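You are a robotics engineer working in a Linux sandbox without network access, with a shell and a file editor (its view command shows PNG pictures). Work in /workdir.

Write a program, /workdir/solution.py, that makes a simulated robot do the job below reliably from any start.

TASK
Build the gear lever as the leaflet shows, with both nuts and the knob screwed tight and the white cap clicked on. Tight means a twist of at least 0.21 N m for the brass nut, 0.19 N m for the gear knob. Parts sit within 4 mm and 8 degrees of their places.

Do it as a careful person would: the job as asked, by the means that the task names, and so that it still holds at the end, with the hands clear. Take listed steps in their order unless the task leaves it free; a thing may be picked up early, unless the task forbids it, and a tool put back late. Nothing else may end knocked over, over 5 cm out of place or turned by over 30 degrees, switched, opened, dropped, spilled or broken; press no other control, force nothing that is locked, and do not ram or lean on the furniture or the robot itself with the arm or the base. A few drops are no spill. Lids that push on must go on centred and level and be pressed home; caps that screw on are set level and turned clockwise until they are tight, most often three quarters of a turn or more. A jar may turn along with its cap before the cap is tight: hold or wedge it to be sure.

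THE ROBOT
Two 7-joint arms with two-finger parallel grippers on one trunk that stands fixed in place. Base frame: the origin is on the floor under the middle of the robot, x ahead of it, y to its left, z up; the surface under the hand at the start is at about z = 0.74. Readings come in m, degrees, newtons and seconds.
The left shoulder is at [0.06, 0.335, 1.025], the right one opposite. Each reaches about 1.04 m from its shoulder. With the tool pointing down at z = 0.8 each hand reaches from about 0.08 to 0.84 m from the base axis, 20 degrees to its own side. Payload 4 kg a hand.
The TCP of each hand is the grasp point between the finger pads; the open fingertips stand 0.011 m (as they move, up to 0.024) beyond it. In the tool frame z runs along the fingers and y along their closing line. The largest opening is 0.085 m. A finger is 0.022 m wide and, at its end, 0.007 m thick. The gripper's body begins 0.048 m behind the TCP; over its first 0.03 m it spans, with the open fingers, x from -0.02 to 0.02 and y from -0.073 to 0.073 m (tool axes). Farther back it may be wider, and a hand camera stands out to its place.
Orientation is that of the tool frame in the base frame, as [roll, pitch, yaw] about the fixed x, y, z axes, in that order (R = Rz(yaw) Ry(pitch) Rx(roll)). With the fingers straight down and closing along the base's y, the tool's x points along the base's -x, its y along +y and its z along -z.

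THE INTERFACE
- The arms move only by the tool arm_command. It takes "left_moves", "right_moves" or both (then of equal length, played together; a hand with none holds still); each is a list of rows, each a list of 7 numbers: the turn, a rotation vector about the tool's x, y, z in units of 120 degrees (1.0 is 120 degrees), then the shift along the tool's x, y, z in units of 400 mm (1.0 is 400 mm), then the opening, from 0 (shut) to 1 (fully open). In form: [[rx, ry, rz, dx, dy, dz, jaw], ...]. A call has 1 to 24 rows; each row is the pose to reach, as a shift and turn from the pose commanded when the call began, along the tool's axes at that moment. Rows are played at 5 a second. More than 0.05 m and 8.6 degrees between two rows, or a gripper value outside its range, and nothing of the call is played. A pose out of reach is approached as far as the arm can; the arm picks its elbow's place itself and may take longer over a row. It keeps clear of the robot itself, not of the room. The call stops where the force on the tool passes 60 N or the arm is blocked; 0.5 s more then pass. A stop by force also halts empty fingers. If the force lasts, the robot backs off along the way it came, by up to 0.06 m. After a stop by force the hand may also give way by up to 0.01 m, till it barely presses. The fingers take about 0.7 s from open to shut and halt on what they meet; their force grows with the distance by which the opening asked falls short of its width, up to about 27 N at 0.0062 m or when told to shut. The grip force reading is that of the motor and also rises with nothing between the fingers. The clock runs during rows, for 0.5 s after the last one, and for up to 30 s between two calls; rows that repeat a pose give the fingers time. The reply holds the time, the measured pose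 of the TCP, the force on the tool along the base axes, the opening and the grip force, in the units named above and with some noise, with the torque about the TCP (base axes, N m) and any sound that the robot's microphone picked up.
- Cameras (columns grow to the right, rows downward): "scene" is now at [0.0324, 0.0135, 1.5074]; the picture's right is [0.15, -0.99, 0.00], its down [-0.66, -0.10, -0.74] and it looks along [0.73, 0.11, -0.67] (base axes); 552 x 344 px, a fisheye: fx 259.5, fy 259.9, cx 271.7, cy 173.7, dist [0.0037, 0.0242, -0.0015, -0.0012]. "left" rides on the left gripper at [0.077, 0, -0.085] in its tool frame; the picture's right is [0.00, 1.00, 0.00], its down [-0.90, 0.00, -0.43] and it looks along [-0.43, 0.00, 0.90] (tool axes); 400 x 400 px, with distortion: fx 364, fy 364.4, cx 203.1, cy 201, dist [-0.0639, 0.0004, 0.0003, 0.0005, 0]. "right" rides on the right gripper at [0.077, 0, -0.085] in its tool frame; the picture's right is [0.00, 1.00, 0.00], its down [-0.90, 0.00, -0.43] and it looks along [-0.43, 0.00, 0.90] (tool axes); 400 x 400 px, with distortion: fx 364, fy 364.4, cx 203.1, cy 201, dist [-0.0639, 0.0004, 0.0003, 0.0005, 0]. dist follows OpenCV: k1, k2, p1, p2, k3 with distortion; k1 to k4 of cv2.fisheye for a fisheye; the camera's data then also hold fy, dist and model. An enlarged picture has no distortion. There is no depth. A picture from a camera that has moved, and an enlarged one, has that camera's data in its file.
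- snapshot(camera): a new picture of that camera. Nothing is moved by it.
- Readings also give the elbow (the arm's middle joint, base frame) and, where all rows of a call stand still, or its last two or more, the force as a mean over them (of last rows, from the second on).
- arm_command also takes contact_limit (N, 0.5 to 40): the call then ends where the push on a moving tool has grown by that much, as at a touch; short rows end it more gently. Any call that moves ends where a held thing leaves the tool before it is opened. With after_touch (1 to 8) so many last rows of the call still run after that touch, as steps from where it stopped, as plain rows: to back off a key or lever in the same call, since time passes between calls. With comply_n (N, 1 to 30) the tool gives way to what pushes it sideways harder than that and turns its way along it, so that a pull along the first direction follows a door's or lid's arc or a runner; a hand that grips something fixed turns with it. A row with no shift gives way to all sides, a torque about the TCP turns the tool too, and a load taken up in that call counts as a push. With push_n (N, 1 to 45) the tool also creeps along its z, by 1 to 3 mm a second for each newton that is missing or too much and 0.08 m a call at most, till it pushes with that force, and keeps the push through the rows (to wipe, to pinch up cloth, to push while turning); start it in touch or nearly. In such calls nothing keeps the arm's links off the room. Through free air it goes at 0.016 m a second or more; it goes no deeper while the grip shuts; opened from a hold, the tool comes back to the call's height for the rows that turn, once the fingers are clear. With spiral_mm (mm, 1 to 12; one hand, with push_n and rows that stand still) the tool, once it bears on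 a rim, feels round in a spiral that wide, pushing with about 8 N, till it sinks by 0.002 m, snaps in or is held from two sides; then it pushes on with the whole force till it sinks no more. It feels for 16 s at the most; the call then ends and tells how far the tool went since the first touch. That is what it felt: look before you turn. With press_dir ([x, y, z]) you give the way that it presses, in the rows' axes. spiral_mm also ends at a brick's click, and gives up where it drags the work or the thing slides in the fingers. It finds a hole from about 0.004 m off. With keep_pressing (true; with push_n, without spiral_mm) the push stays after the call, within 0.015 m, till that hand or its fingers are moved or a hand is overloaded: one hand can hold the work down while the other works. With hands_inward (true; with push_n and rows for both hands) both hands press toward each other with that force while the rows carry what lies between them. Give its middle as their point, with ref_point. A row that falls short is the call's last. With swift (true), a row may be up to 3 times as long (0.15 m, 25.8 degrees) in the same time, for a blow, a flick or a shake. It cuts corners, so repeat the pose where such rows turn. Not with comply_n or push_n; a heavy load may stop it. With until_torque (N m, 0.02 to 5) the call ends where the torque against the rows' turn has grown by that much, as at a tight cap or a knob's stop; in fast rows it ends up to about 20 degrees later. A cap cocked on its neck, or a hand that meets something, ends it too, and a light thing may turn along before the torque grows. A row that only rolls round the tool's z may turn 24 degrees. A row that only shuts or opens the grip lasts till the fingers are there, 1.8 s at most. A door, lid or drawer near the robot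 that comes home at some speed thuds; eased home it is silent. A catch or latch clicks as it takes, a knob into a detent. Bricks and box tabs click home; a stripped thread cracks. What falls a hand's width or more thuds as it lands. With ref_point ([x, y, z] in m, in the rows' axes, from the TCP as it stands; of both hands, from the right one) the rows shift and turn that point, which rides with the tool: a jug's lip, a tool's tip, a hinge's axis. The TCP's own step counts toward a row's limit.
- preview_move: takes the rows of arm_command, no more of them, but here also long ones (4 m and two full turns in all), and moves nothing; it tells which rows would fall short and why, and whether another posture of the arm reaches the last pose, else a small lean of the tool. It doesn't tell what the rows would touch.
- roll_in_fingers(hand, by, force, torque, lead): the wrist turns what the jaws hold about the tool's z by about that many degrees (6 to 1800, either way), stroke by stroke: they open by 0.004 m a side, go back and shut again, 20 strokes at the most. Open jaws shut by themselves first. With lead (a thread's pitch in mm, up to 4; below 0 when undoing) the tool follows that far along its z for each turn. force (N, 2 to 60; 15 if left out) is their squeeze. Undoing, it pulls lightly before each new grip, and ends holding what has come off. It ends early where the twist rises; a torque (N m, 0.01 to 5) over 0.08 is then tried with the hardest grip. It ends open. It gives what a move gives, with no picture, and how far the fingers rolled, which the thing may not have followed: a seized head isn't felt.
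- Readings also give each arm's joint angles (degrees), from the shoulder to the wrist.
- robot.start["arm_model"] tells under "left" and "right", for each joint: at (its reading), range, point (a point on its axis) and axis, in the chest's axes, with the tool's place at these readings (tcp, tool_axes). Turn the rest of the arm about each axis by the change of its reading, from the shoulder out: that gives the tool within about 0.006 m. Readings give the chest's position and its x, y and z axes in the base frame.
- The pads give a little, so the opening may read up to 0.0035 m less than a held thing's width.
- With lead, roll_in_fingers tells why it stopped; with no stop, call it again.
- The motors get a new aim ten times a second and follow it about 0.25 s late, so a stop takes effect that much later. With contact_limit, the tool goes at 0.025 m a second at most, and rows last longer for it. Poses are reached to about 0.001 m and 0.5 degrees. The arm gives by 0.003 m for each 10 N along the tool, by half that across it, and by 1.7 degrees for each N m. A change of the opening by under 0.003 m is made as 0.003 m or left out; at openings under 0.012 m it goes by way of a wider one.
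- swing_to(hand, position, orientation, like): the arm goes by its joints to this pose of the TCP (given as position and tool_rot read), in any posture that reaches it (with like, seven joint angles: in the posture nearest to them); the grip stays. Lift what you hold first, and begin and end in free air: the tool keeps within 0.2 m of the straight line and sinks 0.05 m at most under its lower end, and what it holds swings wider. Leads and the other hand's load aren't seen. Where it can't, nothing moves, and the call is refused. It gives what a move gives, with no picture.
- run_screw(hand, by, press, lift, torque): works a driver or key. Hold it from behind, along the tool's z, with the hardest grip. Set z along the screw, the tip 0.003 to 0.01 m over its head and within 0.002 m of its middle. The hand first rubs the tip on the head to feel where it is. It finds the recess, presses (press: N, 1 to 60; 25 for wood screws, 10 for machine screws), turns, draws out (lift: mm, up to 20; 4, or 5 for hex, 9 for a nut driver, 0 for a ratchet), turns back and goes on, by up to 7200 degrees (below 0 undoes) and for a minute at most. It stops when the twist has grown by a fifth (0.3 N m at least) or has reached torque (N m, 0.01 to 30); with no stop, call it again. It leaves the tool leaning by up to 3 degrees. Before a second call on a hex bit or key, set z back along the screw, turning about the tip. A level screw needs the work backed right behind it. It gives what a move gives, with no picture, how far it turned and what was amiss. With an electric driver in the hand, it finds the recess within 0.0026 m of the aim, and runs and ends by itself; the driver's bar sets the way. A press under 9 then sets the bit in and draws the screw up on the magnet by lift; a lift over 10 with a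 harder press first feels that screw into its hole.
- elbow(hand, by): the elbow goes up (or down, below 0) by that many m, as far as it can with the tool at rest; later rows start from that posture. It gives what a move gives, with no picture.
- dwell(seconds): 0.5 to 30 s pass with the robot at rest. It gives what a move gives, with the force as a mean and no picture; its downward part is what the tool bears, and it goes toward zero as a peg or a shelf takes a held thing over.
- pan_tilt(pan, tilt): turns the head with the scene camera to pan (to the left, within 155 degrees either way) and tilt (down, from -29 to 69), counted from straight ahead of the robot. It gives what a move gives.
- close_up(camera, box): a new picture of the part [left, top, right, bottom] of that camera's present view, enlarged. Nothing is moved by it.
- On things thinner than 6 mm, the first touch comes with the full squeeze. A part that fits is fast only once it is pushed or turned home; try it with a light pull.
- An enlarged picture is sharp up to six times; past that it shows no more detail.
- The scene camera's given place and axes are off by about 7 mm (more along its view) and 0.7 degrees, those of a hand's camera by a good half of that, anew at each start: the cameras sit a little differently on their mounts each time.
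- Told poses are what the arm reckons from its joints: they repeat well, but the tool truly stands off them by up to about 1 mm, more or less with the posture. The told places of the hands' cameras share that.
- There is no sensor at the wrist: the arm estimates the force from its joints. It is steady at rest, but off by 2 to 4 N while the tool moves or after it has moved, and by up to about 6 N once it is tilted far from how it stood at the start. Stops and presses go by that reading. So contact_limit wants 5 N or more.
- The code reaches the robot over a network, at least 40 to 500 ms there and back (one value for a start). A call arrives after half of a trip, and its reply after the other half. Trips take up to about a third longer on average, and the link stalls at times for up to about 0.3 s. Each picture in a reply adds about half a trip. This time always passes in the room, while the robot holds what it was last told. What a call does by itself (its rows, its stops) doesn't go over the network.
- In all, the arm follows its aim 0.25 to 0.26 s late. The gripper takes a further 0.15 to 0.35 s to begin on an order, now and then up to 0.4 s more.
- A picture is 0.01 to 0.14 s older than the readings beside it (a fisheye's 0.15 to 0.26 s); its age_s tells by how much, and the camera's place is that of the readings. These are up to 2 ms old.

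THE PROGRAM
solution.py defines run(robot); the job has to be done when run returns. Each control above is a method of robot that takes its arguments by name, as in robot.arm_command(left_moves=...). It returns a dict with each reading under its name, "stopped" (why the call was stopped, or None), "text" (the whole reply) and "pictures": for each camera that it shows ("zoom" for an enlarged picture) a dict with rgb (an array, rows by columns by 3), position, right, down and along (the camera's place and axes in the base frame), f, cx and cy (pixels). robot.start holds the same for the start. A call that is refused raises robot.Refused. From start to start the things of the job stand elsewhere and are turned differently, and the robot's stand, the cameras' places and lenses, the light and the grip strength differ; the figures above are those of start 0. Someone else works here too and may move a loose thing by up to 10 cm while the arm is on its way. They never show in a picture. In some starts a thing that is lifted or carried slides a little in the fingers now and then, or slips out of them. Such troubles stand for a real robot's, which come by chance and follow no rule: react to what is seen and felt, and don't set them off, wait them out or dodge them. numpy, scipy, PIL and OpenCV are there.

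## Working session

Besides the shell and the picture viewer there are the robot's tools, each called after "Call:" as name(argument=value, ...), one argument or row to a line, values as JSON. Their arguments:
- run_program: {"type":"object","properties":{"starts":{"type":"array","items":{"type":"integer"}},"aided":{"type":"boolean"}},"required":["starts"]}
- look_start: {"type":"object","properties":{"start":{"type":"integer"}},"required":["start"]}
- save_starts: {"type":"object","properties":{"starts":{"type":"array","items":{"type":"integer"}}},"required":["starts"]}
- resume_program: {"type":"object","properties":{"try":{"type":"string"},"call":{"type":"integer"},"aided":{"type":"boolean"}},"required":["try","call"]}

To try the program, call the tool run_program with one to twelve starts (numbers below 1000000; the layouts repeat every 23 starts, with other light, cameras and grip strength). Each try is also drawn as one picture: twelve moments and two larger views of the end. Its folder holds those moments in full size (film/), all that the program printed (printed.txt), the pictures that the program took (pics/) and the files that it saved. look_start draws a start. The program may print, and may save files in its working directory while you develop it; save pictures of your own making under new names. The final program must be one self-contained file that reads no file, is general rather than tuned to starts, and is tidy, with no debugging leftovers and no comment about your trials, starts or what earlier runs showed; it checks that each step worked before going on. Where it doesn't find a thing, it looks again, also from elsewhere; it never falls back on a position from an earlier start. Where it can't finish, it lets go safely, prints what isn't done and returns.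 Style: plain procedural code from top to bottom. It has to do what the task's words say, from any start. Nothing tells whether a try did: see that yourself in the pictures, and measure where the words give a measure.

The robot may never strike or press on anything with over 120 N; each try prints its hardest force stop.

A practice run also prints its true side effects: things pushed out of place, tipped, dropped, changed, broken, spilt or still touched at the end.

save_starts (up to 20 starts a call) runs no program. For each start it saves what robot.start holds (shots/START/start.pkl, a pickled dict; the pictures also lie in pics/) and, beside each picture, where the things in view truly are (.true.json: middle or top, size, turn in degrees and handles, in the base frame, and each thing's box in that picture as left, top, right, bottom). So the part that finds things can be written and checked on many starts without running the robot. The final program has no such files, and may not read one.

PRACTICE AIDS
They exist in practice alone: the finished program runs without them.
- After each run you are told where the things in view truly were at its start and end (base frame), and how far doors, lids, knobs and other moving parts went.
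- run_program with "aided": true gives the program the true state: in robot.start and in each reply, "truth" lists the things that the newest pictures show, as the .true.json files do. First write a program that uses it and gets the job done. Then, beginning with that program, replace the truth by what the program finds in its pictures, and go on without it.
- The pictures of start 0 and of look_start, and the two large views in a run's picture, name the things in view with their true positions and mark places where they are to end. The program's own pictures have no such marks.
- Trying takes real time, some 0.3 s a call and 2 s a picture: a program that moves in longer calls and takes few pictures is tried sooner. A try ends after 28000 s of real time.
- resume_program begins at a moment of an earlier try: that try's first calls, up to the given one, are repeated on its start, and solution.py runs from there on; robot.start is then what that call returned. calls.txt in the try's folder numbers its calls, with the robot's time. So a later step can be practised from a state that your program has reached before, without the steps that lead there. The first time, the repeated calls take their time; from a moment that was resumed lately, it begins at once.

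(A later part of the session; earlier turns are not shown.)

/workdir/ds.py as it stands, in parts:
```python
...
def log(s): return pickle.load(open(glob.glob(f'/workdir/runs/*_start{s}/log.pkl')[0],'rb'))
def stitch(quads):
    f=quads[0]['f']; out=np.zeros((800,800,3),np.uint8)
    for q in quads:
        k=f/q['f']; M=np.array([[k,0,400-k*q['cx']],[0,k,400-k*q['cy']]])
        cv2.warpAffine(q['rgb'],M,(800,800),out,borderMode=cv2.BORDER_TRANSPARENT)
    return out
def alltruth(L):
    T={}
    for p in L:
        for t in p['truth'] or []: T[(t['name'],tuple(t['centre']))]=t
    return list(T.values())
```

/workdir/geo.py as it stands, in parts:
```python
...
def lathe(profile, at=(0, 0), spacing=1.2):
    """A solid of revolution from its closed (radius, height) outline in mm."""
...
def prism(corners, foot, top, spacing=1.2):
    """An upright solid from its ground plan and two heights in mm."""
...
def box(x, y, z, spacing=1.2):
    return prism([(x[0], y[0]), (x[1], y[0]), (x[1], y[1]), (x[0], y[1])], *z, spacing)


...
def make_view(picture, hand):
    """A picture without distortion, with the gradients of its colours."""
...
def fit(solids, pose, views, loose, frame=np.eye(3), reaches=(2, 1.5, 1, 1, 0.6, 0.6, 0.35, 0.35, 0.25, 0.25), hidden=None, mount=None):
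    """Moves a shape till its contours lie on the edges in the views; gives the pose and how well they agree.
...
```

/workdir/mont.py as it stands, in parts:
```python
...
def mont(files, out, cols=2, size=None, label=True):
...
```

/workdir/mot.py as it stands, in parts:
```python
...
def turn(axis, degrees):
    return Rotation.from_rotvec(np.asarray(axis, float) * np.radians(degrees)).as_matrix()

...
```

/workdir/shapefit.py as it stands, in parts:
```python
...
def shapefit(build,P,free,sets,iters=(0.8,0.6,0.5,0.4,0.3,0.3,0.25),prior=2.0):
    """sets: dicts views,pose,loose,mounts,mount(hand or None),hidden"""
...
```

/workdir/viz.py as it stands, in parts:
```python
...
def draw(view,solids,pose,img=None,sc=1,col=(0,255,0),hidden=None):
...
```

```bash
cd /workdir && cat geo.py && cat shapes.py && cat viz.py ds.py dv.py tr.py
```

```text
import cv2
import numpy as np
from scipy.spatial.transform import Rotation
from mot import *


def distance_table(polygon):
    """A lookup table of the signed distance to a polygon (negative inside)."""
    low, high = polygon.min(0) - 0.003, polygon.max(0) + 0.003
    cell = max(0.0002, (high - low).max() / 500)
    mask = np.zeros(np.ceil((high - low) / cell).astype(int)[::-1] + 1, np.uint8)
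    cv2.fillPoly(mask, [np.round((polygon - low) / cell * 16).astype(np.int32)], 1, shift=4)
    table = cv2.distanceTransform(1 - mask, cv2.DIST_L2, 5) - cv2.distanceTransform(mask, cv2.DIST_L2, 5) + mask
    return low, cell, table * cell


def counterclockwise(points):
    x, y = points.T
    return points if x @ np.roll(y, -1) > y @ np.roll(x, -1) else points[::-1]


def along_edge(a, b, spacing):
    n = max(1, int(round(np.linalg.norm(b - a) / spacing)))
    return a + (b - a) * ((np.arange(n) + 0.5) / n)[:, None]


def lathe(profile, at=(0, 0), spacing=1.2):
    """A solid of revolution from its closed (radius, height) outline in mm."""
    outline = counterclockwise(np.array(profile, float) / 1000)
    at = np.array([*at, 0]) / 1000
    run = unit(np.roll(outline, -1, 0) - outline)
    normal = np.c_[run[:, 1], -run[:, 0]]
    edges, flanks = [], []
    for i, (r, z) in enumerate(outline):
        following = outline[(i + 1) % len(outline)]
        if r > 0:
            n = int(max(16, 2000 * np.pi * r / spacing))
            angle = np.arange(n) * 2 * np.pi / n
            out = np.c_[np.cos(angle), np.sin(angle), 0 * angle]
            edges.append(np.stack([at + out * r + UP * z, np.cross(UP, out)] + [out * normal[k, 0] + UP * normal[k, 1] for k in (i - 1, i)], 1))
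        if max(r, following[0]) > 0 and abs(normal[i, 0]) > 1e-3:
            flanks += [[*point, *normal[i]] for point in along_edge(outline[i], following, spacing / 1000)]
    mirrored = np.where(outline[:, :1] > 0, outline, outline - [0.003, 0])
    return {'at': at, 'edges': np.concatenate(edges), 'flanks': np.array(flanks), 'table': distance_table(mirrored)}


def prism(corners, foot, top, spacing=1.2):
    """An upright solid from its ground plan and two heights in mm."""
    outline = counterclockwise(np.array(corners, float) / 1000)
    foot, top = foot / 1000, top / 1000
    plan = np.c_[outline, np.zeros(len(outline))]
    run = unit(np.roll(plan, -1, 0) - plan)
    normal = np.cross(run, UP)
    edges = []
    for i, a in enumerate(plan):
        b = plan[(i + 1) % len(plan)]
        for start, end, faces in ((a + UP * top, b + UP * top, (UP, normal[i])), (a + UP * foot, b + UP * foot, (-UP, normal[i])),
                                  (a + UP * foot, a + UP * top, (normal[i - 1], normal[i]))):
            edges += [[point, unit(end - start), *faces] for point in along_edge(start, end, spacing / 1000)]
    return {'span': (foot, top), 'edges': np.array(edges), 'table': distance_table(outline)}


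def box(x, y, z, spacing=1.2):
    return prism([(x[0], y[0]), (x[1], y[0]), (x[1], y[1]), (x[0], y[1])], *z, spacing)


def depth(solids, points):
    """Roughly the signed distance of points from a set of solids; exact near and inside them."""
    result = np.full(points.shape[:-1], np.inf)
    for solid in solids:
        low, cell, table = solid['table']
        if 'span' in solid:
            a, b = points[..., 0], points[..., 1]
        else:
            a, b = np.hypot(points[..., 0] - solid['at'][0], points[..., 1] - solid['at'][1]), points[..., 2]
        d = table[np.clip((b - low[1]) / cell + 0.5, 0, table.shape[0] - 1).astype(int), np.clip((a - low[0]) / cell + 0.5, 0, table.shape[1] - 1).astype(int)]
        if 'span' in solid:
            d = np.maximum(d, np.maximum(solid['span'][0] - points[..., 2], points[..., 2] - solid['span'][1]))
        result = np.minimum(result, d)
    return result


RAY_STEPS = np.cumsum(np.minimum(0.0006 * 1.15 ** np.arange(44), 0.005))


def contours(solids, eye, thin=1):
    """The visible edges as seen from eye: points, their directions, and whether they lie on an outline."""
    points, runs, rims = [], [], []
    for solid in solids:
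        edges = solid['edges'][::thin]
        sight = eye - edges[:, 0]
        first, second = (sight * edges[:, 2]).sum(1) > 0, (sight * edges[:, 3]).sum(1) > 0
        sharp = (edges[:, 2] * edges[:, 3]).sum(1) < 0.78
        keep = (first != second) | (first & second & sharp)
        points.append(edges[keep, 0])
        runs.append(edges[keep, 1])
        rims.append((first != second)[keep])
        if 'flanks' in solid:
            r, z, nr, nz = solid['flanks'][::thin].T
            e = eye - solid['at']
            cosine = (nr * r - nz * (e[2] - z)) / (nr * max(np.hypot(e[0], e[1]), 1e-9))
            keep = (np.abs(cosine) < 1) & (nr > 0)
            for way in (-1, 1):
                angle = np.arctan2(e[1], e[0]) + way * np.arccos(cosine[keep])
                out = np.c_[np.cos(angle), np.sin(angle), 0 * angle]
                points.append(solid['at'] + out * r[keep, None] + UP * z[keep, None])
                runs.append(UP * nr[keep, None] - out * nz[keep, None])
                rims.append(np.ones(keep.sum(), bool))
    points, runs, rims = np.concatenate(points), np.concatenate(runs), np.concatenate(rims)
    sight = unit(eye - points)
    clear = depth(solids, points[:, None] + sight[:, None] * RAY_STEPS[::thin, None]).min(1) > -0.0002
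    clear &= np.abs((sight * runs).sum(1)) < 0.95
    return points[clear], runs[clear], rims[clear]


def make_view(picture, hand):
    """A picture without distortion, with the gradients of its colours."""
    rgb = picture['rgb']
    f, centre = picture['f'], np.array([picture['cx'], picture['cy']])
    if 'dist' in picture:
        K = np.array([[f, 0, centre[0]], [0, picture['fy'], centre[1]], [0, 0, 1]])
        rgb = cv2.undistort(rgb, K, np.asarray(picture['dist']), None, K * [[1], [1], [1]] + np.diag([0, f - picture['fy'], 0]))
    axes = np.array([picture['right'], picture['down'], picture['along']]).T
    return {'hand': hand, 'rgb': rgb, 'f': f, 'centre': centre, 'told': (np.array(picture['position']), Rotation.from_matrix(axes).as_matrix())}


def camera(view):
    """Place and axes of a view's camera, corrected by the calibration of its mount."""
    position, axes = view['told']
    fix = S['mount'][view['hand']]
    return position + axes @ fix[:3], axes @ Rotation.from_rotvec(fix[3:]).as_matrix()


def project(view, points):
    position, axes = camera(view)
    local = (points - position) @ axes
    return view['centre'] + view['f'] * local[..., :2] / np.maximum(local[..., 2:], 1e-3)


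def sample(image, pixels):
    flat = pixels.reshape(-1, pixels.shape[-2], 2).astype(np.float32)
    return cv2.remap(image, flat, None, cv2.INTER_LINEAR).reshape(pixels.shape[:-1] + image.shape[2:])


def gradients(view):
    if 'slopes' not in view:
        smooth = cv2.GaussianBlur(np.log(cv2.GaussianBlur(view['rgb'].astype(np.float32), (0, 0), 0.7) + 45), (0, 0), 0.7)
        view['slopes'] = [cv2.Sobel(smooth, cv2.CV_32F, 1 - k, k, scale=0.125) for k in (0, 1)]
    return view['slopes']


def edge_matches(view, solids, pose, reach, hidden=None, thin=1):
    """Pairs each visible contour point with the nearest picture edge across it.

    Gives the points, the gradient of their offset by a shift, that offset in m, and the trust in the pair."""
    p, R = pose
    position, axes = camera(view)
    points, runs, rims = contours(solids, (position - p) @ R, thin)
    points, runs = points @ R.T + p, runs @ R.T
    pixels = project(view, points)
    keep = ((pixels > 3) & (pixels < np.array(view['rgb'].shape[1::-1]) - 4)).all(1)
    if hidden is not None:
        keep[keep] = ~hidden(position, points[keep])
    points, runs, rims, pixels = points[keep], runs[keep], rims[keep], pixels[keep]
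    if len(points) < 5:
        return points[:0], points[:0], np.zeros(0), np.zeros(0), rims[:0]
    across = unit(np.cross(runs, points - position))
    normal = unit((across @ axes)[:, :2])
    scale = ((project(view, points + 1e-4 * across) - pixels) * normal).sum(1) / 1e-4
    width = max(reach * np.median(scale), 0.8)
    steps = np.arange(-np.ceil(2.5 * width) - 1, np.ceil(2.5 * width) + 2)
    along = pixels[:, None] + steps[:, None] * normal[:, None]
    gx, gy = (sample(g, along) for g in gradients(view))
    nx, ny = normal[:, 0, None, None], normal[:, 1, None, None]
    strong = np.sqrt(((gx * nx + gy * ny) ** 2).sum(2))
    aslant = ((gx * ny - gy * nx) ** 2).sum(2)[:, 1:-1]
    before, here, after = strong[:, :-2], strong[:, 1:-1], strong[:, 2:]
    peak = (here > before) & (here >= after)
    where = steps[1:-1] + np.where(peak, 0.5 * (before - after) / np.minimum(before - 2 * here + after, -1e-9), 0)
    trust = peak * here ** 2 / (here ** 2 + 6 * aslant + 0.025 ** 2) * np.exp(-0.5 * (where / width) ** 2)
    best = np.arange(len(points)), trust.argmax(1)
    return points, across, where[best] / scale, trust[best], rims


def fit(solids, pose, views, loose, frame=np.eye(3), reaches=(2, 1.5, 1, 1, 0.6, 0.6, 0.35, 0.35, 0.25, 0.25), hidden=None, mount=None):
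    """Moves a shape till its contours lie on the edges in the views; gives the pose and how well they agree.

    loose: how far (mm, degrees) it may be from the pose given, along and about the axes of frame.
    mount: a hand whose camera mount is to be corrected along with it."""
    p, R = pose
    spread = np.r_[np.array(loose[:3]) / 1000, np.radians(loose[3:]), [0.005] * 3, [0.008] * 3]
    both = np.kron(np.diag([1.0, 1.0, 0, 0]), frame.T) + np.diag([0.0] * 6 + [1.0] * 6)
    stiff = both.T @ np.diag(spread ** -2.0) @ both
    for reach in reaches:
        gone = np.r_[p - pose[0], Rotation.from_matrix(R @ pose[1].T).as_rotvec(), S['mount'][mount] if mount else np.zeros(6)]
        H, g, agree = stiff.copy(), -stiff @ gone, []
        for view in views:
            points, across, offset, trust, rims = edge_matches(view, solids, (p, R), reach / 1000, hidden, 2 if reach > 0.8 else 1)
            J = np.c_[across, np.cross(points - p, across), np.zeros((len(points), 6))]
            if view['hand'] == mount:
                position, axes = camera(view)
                J[:, 6:] = -np.c_[across @ axes, np.cross(points - position, across) @ axes]
            weight = trust / (0.0005 + reach / 1000) ** 2
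            H += J.T @ (J * weight[:, None])
            g += J.T @ (weight * offset)
            agree.append(np.c_[trust, rims])
        step = np.linalg.solve(H, g)
        p, R = p + step[:3], Rotation.from_rotvec(step[3:6]).as_matrix() @ R
        if mount:
            S['mount'][mount] = S['mount'][mount] + step[6:]
    trust, rims = np.concatenate(agree).T
    weight = 0.4 + 0.6 * rims
    return (p, R), float(trust @ weight / (weight.sum() + 10))
from geo import *

def hull_of_circles(circles):
    angle = np.radians(np.arange(0, 360, 10))
    points = np.concatenate([np.c_[x + r * np.cos(angle), y + r * np.sin(angle)] for x, y, r in circles])
    return cv2.convexHull(points.astype(np.float32))[:, 0].astype(float)

HP=dict(base=10,flange=14,block=40,ring=43,ro=24.5,ri=20.6,half=25,stud=54,boss=48,rb=11,rs=4,top=104,sx=7.4,sy=3.4,re=14,rm=28,by=38,rby=9)
def housing(P=HP):
    g=type('g',(),P)
    s=[box((-90,90),(-60,60),(0,g.base),3),
       prism(hull_of_circles([(-g.stud,0,g.re),(g.stud,0,g.re),(0,0,g.rm)]),g.base,g.flange,2),
       box((-g.half,g.half),(-g.half,g.half),(g.flange,g.block)),
       lathe([(g.ri,g.block),(g.ro,g.block),(g.ro,g.ring),(g.ri,g.ring)]),
       box((-g.sx,g.sx),(-g.sy,g.sy),(g.block-1,g.block+0.01),0.6)]
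    for x in (-g.stud,g.stud):
        s.append(lathe([(0,g.flange),(g.rb,g.flange),(g.rb,g.boss),(g.rs,g.boss),(g.rs,g.top-0.8),(g.rs-0.8,g.top),(0,g.top)],(x,0)))
    return s
from geo import *
def draw(view,solids,pose,img=None,sc=1,col=(0,255,0),hidden=None):
    if img is None: img=cv2.resize(view['rgb'][:,:,::-1],None,fx=sc,fy=sc,interpolation=cv2.INTER_CUBIC).copy()
    p,R=pose; pos,ax=camera(view)
    pts,_,rim=contours(solids,(pos-p)@R); pts=pts@R.T+p
    if hidden is not None:
        k=~hidden(pos,pts); pts,rim=pts[k],rim[k]
    for (u,v),r in zip((project(view,pts)+0.5)*sc-0.5,rim):
        if abs(u)<3000 and abs(v)<3000: cv2.circle(img,(int(round(u)),int(round(v))),0 if sc<2 else 1,col if r else (255,0,255),-1)
    return img
def crop(view,P,size,out=200):
    "pinhole sub-view around P"
    u=project(view,np.array([P]))[0]; pos,ax=camera(view); s=view['f']*size/((np.array(P)-pos)@ax[:,2]); k=out/s
    M=np.array([[k,0,out/2-k*u[0]],[0,k,out/2-k*u[1]]])
    v={kk:vv for kk,vv in view.items() if kk in('hand','told')}
    v.update(rgb=cv2.warpAffine(view['rgb'],M,(out,out),flags=cv2.INTER_CUBIC),f=view['f']*k,centre=k*view['centre']+M[:,2]); return v
import pickle,glob,numpy as np,cv2
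def log(s): return pickle.load(open(glob.glob(f'/workdir/runs/*_start{s}/log.pkl')[0],'rb'))
def stitch(quads):
    f=quads[0]['f']; out=np.zeros((800,800,3),np.uint8)
    for q in quads:
        k=f/q['f']; M=np.array([[k,0,400-k*q['cx']],[0,k,400-k*q['cy']]])
        cv2.warpAffine(q['rgb'],M,(800,800),out,borderMode=cv2.BORDER_TRANSPARENT)
    return out
def alltruth(L):
    T={}
    for p in L:
        for t in p['truth'] or []: T[(t['name'],tuple(t['centre']))]=t
    return list(T.values())
import mot, time, numpy as np
from mot import *
def init(robot):
    S.update(robot=robot,now=robot.start,jaw={'left':1.0,'right':1.0})
def truths(r):
    T={}
    for t in r.get('truth',[]): T.setdefault(t['name'],[]).append(t)
    return T
def snap(h):
    r=call('snapshot',camera=h); return r['pictures'][h], truths(r)
def st(h):
    r=S['now']; return '%s %s F%s w%.4f g%.1f q%s'%(r[h+'_position'],r[h+'_tool_rot'],r[h+'_contact_force'],r[h+'_width'],r[h+'_gripper_force'],r[h+'_joint angles'])
def zoom(cam,pic,P,size):
    d=np.array(P)-pic['position']; z=d@pic['along']; x=d@pic['right']/z; y=d@pic['down']/z
    k=1-0.0639*(x*x+y*y)
    u=pic['cx']+pic['f']*x*k; v=pic['cy']+pic['f']*y*k; s=pic['f']*size/z/2
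    return call('close_up',camera=cam,box=[int(max(0,u-s)),int(max(0,v-s)),int(min(400,u+s)),int(min(400,v+s))])
def campose(target,dist,R):
    along=R@np.array([-0.4305,0,0.9026]); c=np.array(target)-along*dist
    return c-R@np.array([0.077,0,-0.085])
def tip(w): return -0.0324+np.sqrt(0.05715**2-(w/2-0.0052)**2)
import json,sys,glob
def truth(d):
    out={}
    L=[]
    for f in sorted(glob.glob(d+'/pics/000_*.true.json')):
        j=json.load(open(f))
        j=j if isinstance(j,list) else j['things']
        for t in j:
            k=(t['name'],tuple(t['centre']))
            if k not in out: out[k]=t
    return list(out.values())
if __name__=='__main__':
    for s in sys.argv[1:]:
        print('start',s)
        for t in truth('shots/'+s): print('  %-28s'%t['name'],t['centre'],t.get('yaw'),t.get('tilt'),t['size'] if 'board' in t['name'] else '')
```

```bash
cd /workdir && cat shapefit.py && cat /tmp/a.py; cat solution.py; ls runs; ls pics | head; python3 tr.py 0 5
```

```text
from geo import *
from scipy.spatial import cKDTree
def shapefit(build,P,free,sets,iters=(0.8,0.6,0.5,0.4,0.3,0.3,0.25),prior=2.0):
    """sets: dicts views,pose,loose,mounts,mount(hand or None),hidden"""
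    P=dict(P); P0=dict(P); n=len(free)
    for reach in iters:
        sol=build(P); eps=1e-3; pert=[build({**P,k:P[k]+eps}) for k in free]
        HH=np.eye(n)/prior**2; gg=np.array([P0[k]-P[k] for k in free])/prior**2; sc=[]
        for s in sets:
            S['mount']=s['mounts']
            s['pose'],q=fit(sol,s['pose'],s['views'],s['loose'],reaches=(reach*1.5,reach,reach),mount=s.get('mount'),hidden=s.get('hidden')); sc.append(q)
            p,R=s['pose']; lo=s['loose']
            H=np.diag(np.r_[np.r_[np.array(lo[:3])/1000,np.radians(lo[3:]),[0.005]*3,[0.008]*3]**-2.0,np.zeros(n)]); g=np.zeros(12+n)
            for v in s['views']:
                pts,ac,off,tr,rims=edge_matches(v,sol,(p,R),reach/1000,s.get('hidden'))
                if not len(pts): continue
                pos,ax=camera(v); J=np.zeros((len(pts),12+n)); J[:,:3]=ac; J[:,3:6]=np.cross(pts-p,ac)
                if s.get('mount'): J[:,6:12]=-np.c_[ac@ax,np.cross(pts-pos,ac)@ax]
                for i,so in enumerate(pert):
                    q=contours(so,(pos-p)@R)[0]@R.T+p; d,j=cKDTree(q).query(pts)
                    J[:,12+i]=np.where(d<eps*5e-3,((q[j]-pts)*ac).sum(1)/eps,0)
                w=tr/(0.0005+reach/1000)**2; H+=J.T@(J*w[:,None]); g+=J.T@(w*off)
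            A=np.linalg.solve(H[:12,:12],np.c_[H[:12,12:],g[:12]])
            HH+=H[12:,12:]-H[12:,:12]@A[:,:-1]; gg+=g[12:]-H[12:,:12]@A[:,-1]
        d=np.linalg.solve(HH,gg)
        for k,x in zip(free,d): P[k]=P[k]+x
    print('score %.2f'%np.mean(sc),{k:round(float(P[k]),2) for k in free},flush=True)
    return P
import sys,time; sys.path.insert(0,'/workdir')
from shapes import *; from viz import *; from ds import *; from mont import mont; from shapefit import *
P=dict(base=10,flange=13,block=40,ring=43,ro=24.5,ri=20.6,rc=21.3,half=25,stud=54,boss=47,rb=10.5,rs=4,top=104,sx=7.4,sy=3.4,re=14,rm=32,by=40,rby=9,ry=22,ch=0.8,bx=90,byy=60,bolt=17,rbolt=4.8)
def housing(P):
    g=type('g',(),P)
    s=[box((-g.bx,g.bx),(-g.byy,g.byy),(0,g.base),3),
       prism(hull_of_circles([(-g.stud,0,g.re),(g.stud,0,g.re),(0,0,g.rm)]),g.base,g.flange,2),
       prism(hull_of_circles([(0,-g.by,g.rby),(0,g.by,g.rby),(0,0,g.ry)]),g.base,g.flange,2),
       box((-g.half,g.half),(-g.half,g.half),(g.flange,g.block)),
       lathe([(g.ri,g.block),(g.ro,g.block),(g.ro,g.ring),(g.rc,g.ring),(g.ri,g.ring-1)]),
       box((-g.sx,g.sx),(-g.sy,g.sy),(g.block-0.1,g.block+0.01),0.6)]
    for x in (-g.stud,g.stud):
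        s.append(lathe([(0,g.flange),(g.rb,g.flange),(g.rb,g.boss-0.8),(g.rb-0.8,g.boss),(g.rs,g.boss),(g.rs,g.top-g.ch),(g.rs-g.ch,g.top),(0,g.top)],(x,0)))
    return s
H=housing(P); sets=[]
for s in (0,2,3,4,6,8):
    L=log(s); t=[t for t in alltruth(L) if t['name']=='lever housing'][0]
    for h in SIDE:
        S['mount']={'left':np.zeros(6),'right':np.zeros(6)}
        V=[make_view(p,h) for p in L if p['tag']=='housing' and p['hand']==h]
        pose=(np.array([*t['centre'][:2],0.74]),turn(UP,t['yaw']))
        pose,sc=fit(H,pose,V,(10,10,0.02,0.01,0.01,5),reaches=(4,3,3,2,2,1.5,1,1,.6,.6),mount=h)
        sets.append(dict(views=V,pose=(pose[0]*[1,1,0]+[0,0,0.74],pose[1]),loose=(10,10,0.002,0.01,0.01,5),mounts=S['mount'],mount=h,t=t))
P=shapefit(housing,P,[k for k in P if k!='top'],sets,iters=(1.5,1.2,1,0.8,0.6,0.5,0.4,0.3,0.3,0.25))
for s in sets: print(((s['pose'][0]-s['t']['centre'])[:2]*1000).round(1),(s['mounts'][s['mount']]*1000).round(1))
H=housing(P); ims=[]
for s in (sets[0],sets[4]):
    S['mount']=s['mounts']; ims+=[draw(v,H,s['pose'],sc=2) for v in s['views'][1:2]]
mont(ims,'/tmp/m.png',2)
import sys, os, pickle
sys.path.insert(0,'/workdir')
from dv import *
def run(robot):
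    init(robot)
    T=truths(robot.start); log=[]; TT=list(robot.start['truth'])
    def keep(tag,h,r):
        p=dict(list(r['pictures'].values())[0]); p['tag']=tag; p['hand']=h; p['truth']=r.get('truth'); p['now']={k:v for k,v in r.items() if k.startswith(h+'_')} or {k:v for k,v in S['now'].items() if k.startswith(h+'_')}; log.append(p); return p
    R=tool_axes(0,25.5)
    for h,sg in SIDE.items():
        move(h,campose([0.66,0.45*sg,0.75],0.45,R),R)
    for h,sg in SIDE.items():
        for y in (0.45,0.25,0.05):
            move(h,campose([0.66,y*sg,0.75],0.45,R),R)
            r=call('snapshot',camera=h); keep('wide',h,r); T.update(truths(r))
            for b in ([0,0,204,204],[196,0,400,204],[0,196,204,400],[196,196,400,400]):
                keep('quad',h,call('close_up',camera=h,box=b))
        c=np.array(T['lever housing'][0]['centre'])
        az=np.degrees(np.arctan2(c[1]-0.335*sg,c[0]-0.06))
        for roll,lean in ((0,35),(-100*sg,20),(100*sg,20),(0,5)):
            R2=tool_axes(az,lean)@turn(UP,roll)
            p=campose(c,0.27,R2); move(h,p,R2); print(h,roll,posture(h,p,R2),st(h))
            pic=keep('hwide',h,call('snapshot',camera=h)); keep('housing',h,zoom(h,pic,c,0.17))
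        move(h,campose([0.56,0.45*sg,0.75],0.45,R),R)
    call('pan_tilt',pan=0,tilt=48)
    keep('scene','scene',call('snapshot',camera='scene'))
    for u in (140,228,316): keep('scenezoom','scene',call('close_up',camera='scene',box=[u,115,u+96,211]))
    pickle.dump(log,open('log.pkl','wb'))
001_start0
003_start0
004_start5
005_start7
006_start0
006_start1
006_start10
006_start11
006_start2
006_start3
006_start4
006_start5
006_start6
006_start7
006_start8
006_start9
start 0
  lever housing                [0.644, -0.009, 0.792] -79.0 0 
  gear lever                   [0.592, 0.34, 0.762] 132.0 95 
  cream ball seat              [0.543, 0.189, 0.759] -84.0 0 
  blue ball seat               [0.535, 0.263, 0.759] -84.0 0 
  rubber cushion               [0.527, 0.338, 0.754] -84.0 0 
  cover plate                  [0.677, 0.21, 0.766] -97.0 0 
  cover spacer                 [0.63, 0.354, 0.768] 50.0 0 
  cover spacer                 [0.693, 0.368, 0.768] 169.0 0 
  lever boot                   [0.636, -0.151, 0.766] 83.0 0 
  reverse collar               [0.712, -0.314, 0.758] -172.0 0 
  collar spring                [0.573, -0.189, 0.759] 138.0 0 
  brass nut                    [0.537, -0.297, 0.757] -144.0 0 
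  brass nut                    [0.633, -0.255, 0.757] 77.0 0 
  gear knob                    [0.779, -0.2, 0.761] -86.0 133 
  gate cap                     [0.694, -0.262, 0.755] -62.0 0 
  second yellow parts board    [0.608, -0.255, 0.751] -90.0 0 [0.24, 0.23, 0.022]
start 5
  lever housing                [0.634, 0.072, 0.792] -24.0 0 
  gear lever                   [0.718, 0.414, 0.826] -93.0 0 
  cream ball seat              [0.566, 0.267, 0.759] -93.0 0 
  blue ball seat               [0.638, 0.442, 0.759] -75.0 0 
  rubber cushion               [0.573, 0.417, 0.754] -93.0 0 
  cover plate                  [0.708, 0.297, 0.766] -93.0 0 
  cover spacer                 [0.601, 0.36, 0.768] 49.0 0 
  cover spacer                 [0.645, 0.377, 0.768] -77.0 0 
  lever boot                   [0.64, -0.158, 0.766] -134.0 0 
  reverse collar               [0.706, -0.212, 0.758] -7.0 0 
  brass nut                    [0.597, -0.086, 0.757] 61.0 0 
  gear knob                    [0.744, -0.103, 0.77] 42.0 0 
  first yellow parts board     [0.64, 0.338, 0.755] -93.0 0 [0.24, 0.23, 0.03]
  folded work t-shirt          [0.687, -0.494, 0.769] -89.0 0 
  folded work t-shirt          [0.704, -0.489, 0.749] -91.0 0 
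```

View /workdir/start0/pics/000_scene.png

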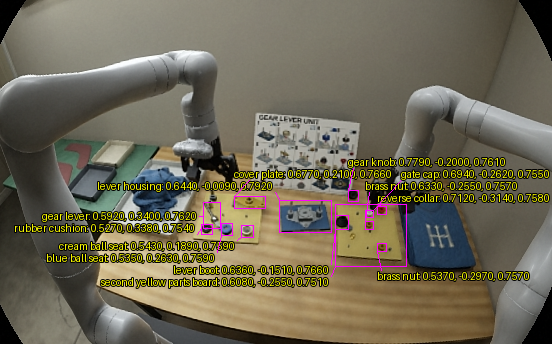

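```bash
cd /workdir && cat mont.py && ls runs/005_start7 runs/005_start7/pics | head -80 && ls runs/004_start5/pics | wc -l && python3 - <<'E'
from ds import *
L=log(0)
print([(p['tag'],p['hand']) for p in L])
q=[p for p in L if p['tag']=='quad']
a=stitch(q[4:8]); b=stitch(q[16:20])
cv2.imwrite('/tmp/m.png',np.hstack([a,b])[:,:,::-1])
E
```

```text
import sys, cv2, numpy as np
def mont(files, out, cols=2, size=None, label=True):
    ims=[cv2.imread(f) if isinstance(f,str) else f for f in files]
    if size: ims=[cv2.resize(i,(size,int(size*i.shape[0]/i.shape[1])),interpolation=cv2.INTER_AREA if size<i.shape[1] else cv2.INTER_CUBIC) for i in ims]
    h=max(i.shape[0] for i in ims); w=max(i.shape[1] for i in ims)
    rows=(len(ims)+cols-1)//cols
    M=np.zeros((rows*h,cols*w,3),np.uint8)
    for k,i in enumerate(ims):
        i=i.copy()
        if label and isinstance(files[k],str): cv2.putText(i,files[k].split('/')[-1][:-4] if 'shots' not in files[k] else files[k].split('/')[1],(3,14),0,0.5,(0,255,255),1)
        M[k//cols*h:k//cols*h+i.shape[0],k%cols*w:k%cols*w+i.shape[1]]=i
    cv2.imwrite(out,M)
if __name__=='__main__':
    mont(sys.argv[4:], sys.argv[1], int(sys.argv[2]), int(sys.argv[3]) or None)
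runs/005_start7:
calls.txt
film
film.png
pics
printed.txt
solution.py

runs/005_start7/pics:
000_left.json
000_left.png
000_right.json
000_right.png
000_scene.json
000_scene.png
005_right.json
005_right.png
007_right.json
007_right.png
008_zoom.json
008_zoom.png
010_zoom.json
010_zoom.png
012_right.json
012_right.png
013_zoom.json
013_zoom.png
014_zoom.json
014_zoom.png
017_right.json
017_right.png
018_zoom.json
018_zoom.png
019_zoom.json
019_zoom.png
023_left.json
023_left.png
030_zoom.json
030_zoom.png
032_right.json
032_right.png
034_zoom.json
034_zoom.png
037_zoom.json
037_zoom.png
050_zoom.json
050_zoom.png
051_right.json
051_right.png
054_zoom.json
054_zoom.png
056_zoom.json
056_zoom.png
069_zoom.json
069_zoom.png
071_right.json
071_right.png
073_zoom.json
073_zoom.png
076_zoom.json
076_zoom.png
089_zoom.json
089_zoom.png
090_right.json
090_right.png
092_zoom.json
092_zoom.png
095_zoom.json
095_zoom.png
107_zoom.json
107_zoom.png
108_right.json
108_right.png
110_zoom.json
110_zoom.png
113_zoom.json
113_zoom.png
125_zoom.json
125_zoom.png
126_right.json
98
[('wide', 'left'), ('quad', 'left'), ('quad', 'left'), ('quad', 'left'), ('quad', 'left'), ('wide', 'left'), ('quad', 'left'), ('quad', 'left'), ('quad', 'left'), ('quad', 'left'), ('wide', 'left'), ('quad', 'left'), ('quad', 'left'), ('quad', 'left'), ('quad', 'left'), ('hwide', 'left'), ('housing', 'left'), ('hwide', 'left'), ('housing', 'left'), ('hwide', 'left'), ('housing', 'left'), ('hwide', 'left'), ('housing', 'left'), ('wide', 'right'), ('quad', 'right'), ('quad', 'right'), ('quad', 'right'), ('quad', 'right'), ('wide', 'right'), ('quad', 'right'), ('quad', 'right'), ('quad', 'right'), ('quad', 'right'), ('wide', 'right'), ('quad', 'right'), ('quad', 'right'), ('quad', 'right'), ('quad', 'right'), ('hwide',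 'right'), ('housing', 'right'), ('hwide', 'right'), ('housing', 'right'), ('hwide', 'right'), ('housing', 'right'), ('hwide', 'right'), ('housing', 'right'), ('scene', 'scene'), ('scenezoom', 'scene'), ('scenezoom', 'scene'), ('scenezoom', 'scene')]
```

View /tmp/m.png

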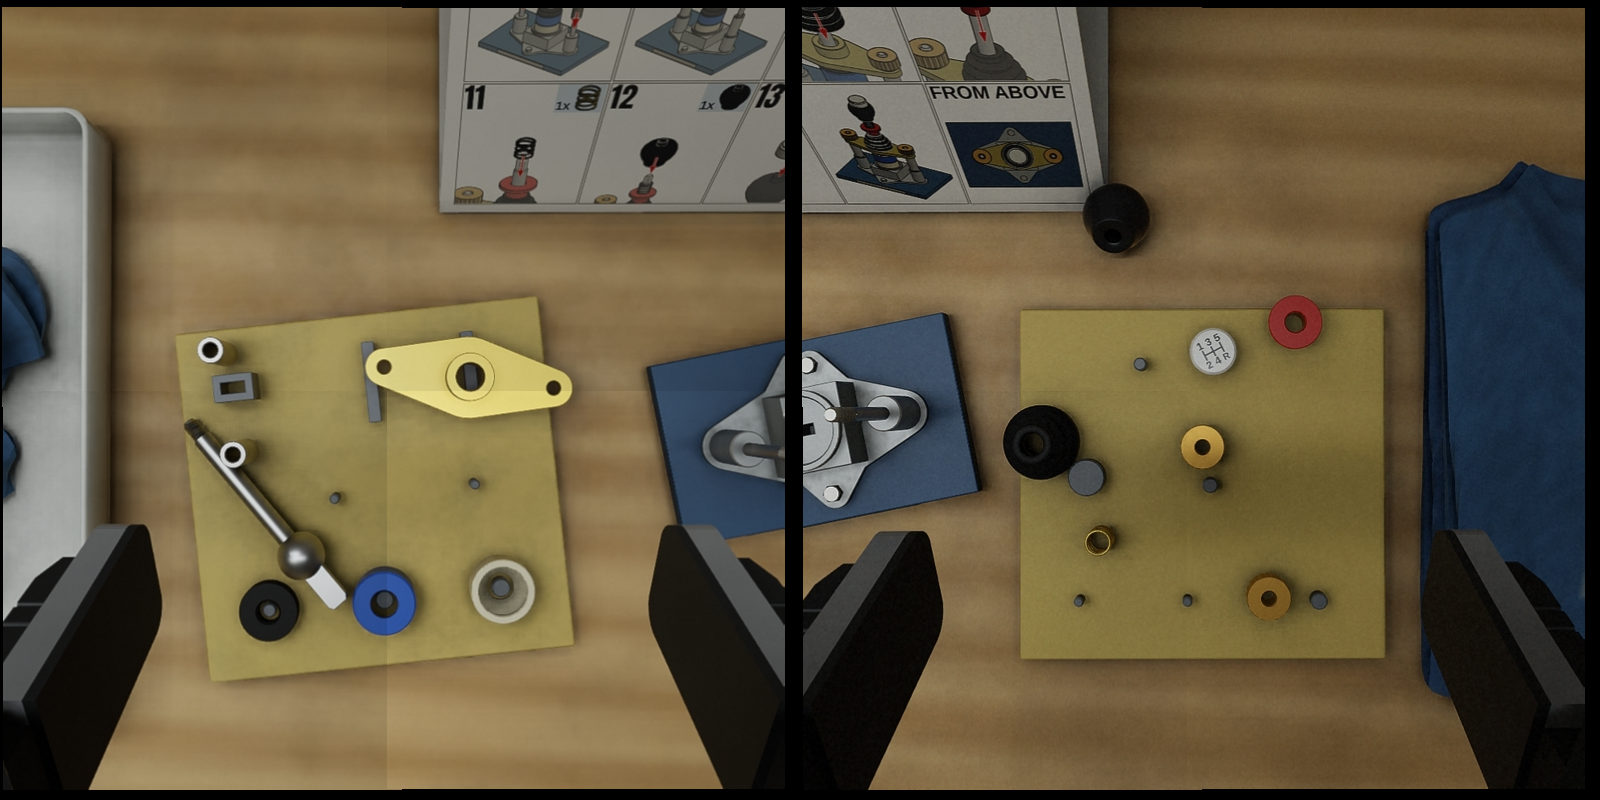

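```bash
cd /workdir && python3 - <<'E'
from ds import *
from mont import mont
L=log(4)
h=[p for p in L if p['tag']=='housing']
mont([cv2.resize(p['rgb'][:,:,::-1],None,fx=1.3,fy=1.3,interpolation=cv2.INTER_CUBIC) for p in h[:3]+h[4:7]],'/tmp/m.png',3)
E
```

```text
(no output)
```

View /tmp/m.png

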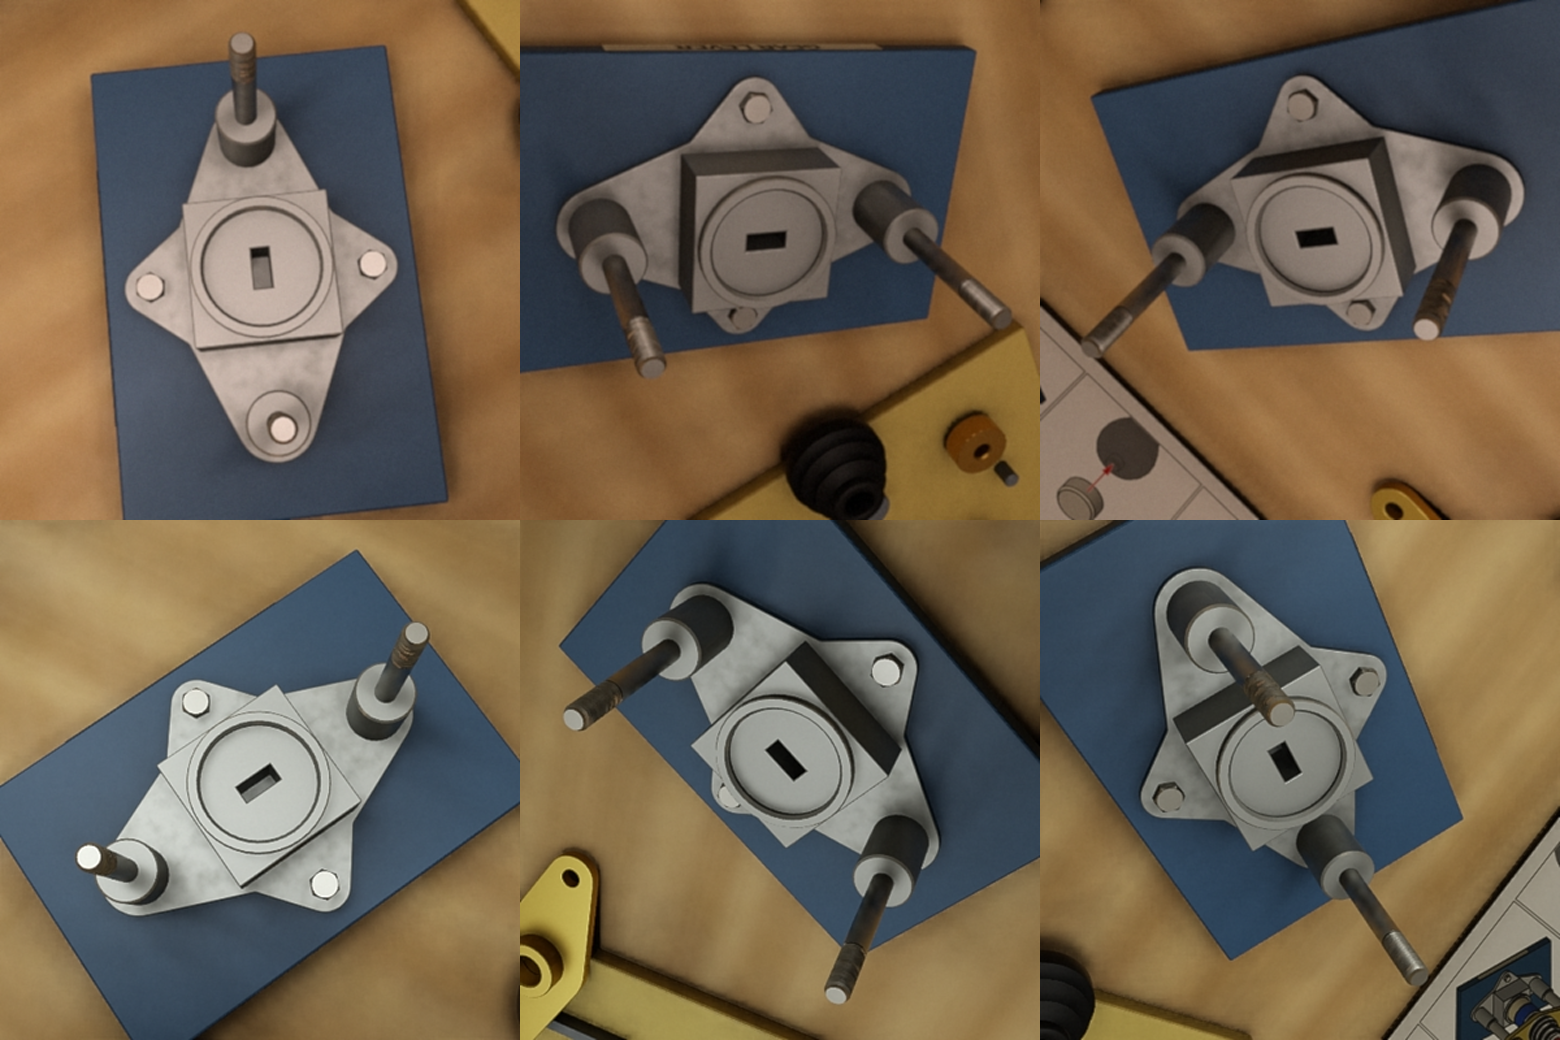

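```bash
cd /workdir && cat > /tmp/a.py <<'E'
import sys,time; sys.path.insert(0,'/workdir')
from shapes import *; from viz import *; from ds import *; from mont import mont; from shapefit import *
P=dict(base=12,flange=16,block=38,ring=41,ro=24.3,ri=20.4,rc=21.5,half=26,stud=54,boss=45,rb=11,rs=4,top=104,sx=7.3,sy=3.3,re=14.8,nx=21,ny=29,by=41,rby=10.8,a1=66,a2=38,ch=0.8,bx=90,byy=60,bolt=21,rbolt=5,ybolt=41)
def star(g):
    arc=lambda x,y,r,a,b:[(x+r*np.cos(t),y+r*np.sin(t)) for t in np.radians(np.linspace(a,b,9))]
    half=arc(g.stud,0,g.re,-g.a1,g.a1)+[(g.nx,g.ny)]+arc(0,g.by,g.rby,g.a2,180-g.a2)+[(-g.nx,g.ny)]
    return np.r_[half,-np.array(half)]
def housing(P):
    g=type('g',(),P)
    s=[box((-g.bx,g.bx),(-g.byy,g.byy),(0,g.base),3),
       prism(star(g),g.base,g.flange,2),
       box((-g.half,g.half),(-g.half,g.half),(g.flange,g.block)),
       lathe([(g.ri,g.block),(g.ro,g.block),(g.ro,g.ring),(g.rc,g.ring),(g.ri,g.ring-1)]),
       box((-g.sx,g.sx),(-g.sy,g.sy),(g.block-0.1,g.block+0.01),0.6)]
    for x in (-g.stud,g.stud):
        s.append(lathe([(0,g.flange),(g.rb,g.flange),(g.rb,g.boss-0.8),(g.rb-0.8,g.boss),(g.rs,g.boss),(g.rs,g.top-g.ch),(g.rs-g.ch,g.top),(0,g.top)],(x,0)))
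    for y in (-g.ybolt,g.ybolt):
        s.append(lathe([(0,g.flange),(g.rbolt,g.flange),(g.rbolt,g.bolt),(0,g.bolt)],(0,y)))
    return s
H=housing(P); sets=[]
for s in (0,2,3,4,6,8):
    L=log(s); t=[t for t in alltruth(L) if t['name']=='lever housing'][0]
    for h in SIDE:
        S['mount']={'left':np.zeros(6),'right':np.zeros(6)}
        V=[make_view(p,h) for p in L if p['tag']=='housing' and p['hand']==h]
        pose=(np.array([*t['centre'][:2],0.74]),turn(UP,t['yaw']))
        pose,sc=fit(H,pose,V,(10,10,0.02,0.01,0.01,5),reaches=(4,3,3,2,2,1.5,1,1,.6,.6),mount=h)
        sets.append(dict(views=V,pose=(pose[0]*[1,1,0]+[0,0,0.74],pose[1]),loose=(10,10,0.002,0.01,0.01,5),mounts=S['mount'],mount=h,t=t))
print(t)
P=shapefit(housing,P,[k for k in P if k not in('top','bx','byy')],sets,iters=(1.5,1.0,0.8,0.6,0.5,0.4,0.3,0.3,0.25))
for s in sets: print(((s['pose'][0]-s['t']['centre'])[:2]*1000).round(1),(s['mounts'][s['mount']]*1000).round(1))
H=housing(P); ims=[]
for s in (sets[0],sets[7]):
    S['mount']=s['mounts']; ims+=[draw(v,H,s['pose'],sc=2) for v in s['views'][1:2]]
mont(ims,'/tmp/m.png',2)
E
time python3 /tmp/a.py
```

```text
{'name': 'lever housing', 'centre': [0.644, 0.043, 0.792], 'size': [0.18, 0.12, 0.104], 'yaw': -17.0, 'tilt': 0, 'foot_top_z': [0.74, 0.844]}
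score 0.67 {'base': 12.0, 'flange': 16.63, 'block': 38.57, 'ring': 41.42, 'ro': 24.35, 'ri': 20.27, 'rc': 21.5, 'half': 25.85, 'stud': 54.12, 'boss': 45.87, 'rb': 10.89, 'rs': 3.9, 'sx': 7.31, 'sy': 3.29, 're': 14.87, 'nx': 22.29, 'ny': 29.59, 'by': 42.22, 'rby': 9.73, 'a1': 65.65, 'a2': 38.11, 'ch': 0.8, 'bolt': 20.12, 'rbolt': 4.56, 'ybolt': 42.08}
[0.8 1. ] [-0.7  0.1  2.   0.8 -1.9  1. ]
[0.2 0. ] [ 3.3 -0.9  0.2  4.1  1.   4.5]
[-0.1 -0.3] [-1.7  1.7  2.7  2.3 -2.2 -3.7]
[-0.4  0.7] [ 1.2  1.3  4.1 -8.1 -4.4 -4.5]
[ 2.4 -0.1] [ 1.1  1.   3.7  2.  -3.6 -2.3]
[ 0.  -0.4] [-1.6  5.8  2.   0.3  0.5 -3.7]
[-1.2  0.1] [ 0.5  1.4 -4.6 -0.4 -1.1  6.4]
[ 0.9 -0.1] [ 1.9  2.7 -2.8  6.6 -0.   2.7]
[ 0.3 -1.2] [5.4 2.9 7.2 2.3 8.4 3. ]
[ 0.2 -0.2] [-0.5  1.3 -7.3 -3.4 -7.2  3.4]
[-0.5 -1. ] [-2.1 -2.8 -1.4  1.3  5.5  1. ]
[-0.8  0.8] [ 3.6 -2.2  0.5 -2.7 -8.9  9.5]
real	2m53.878s
user	3m35.712s
sys	0m2.162s
```

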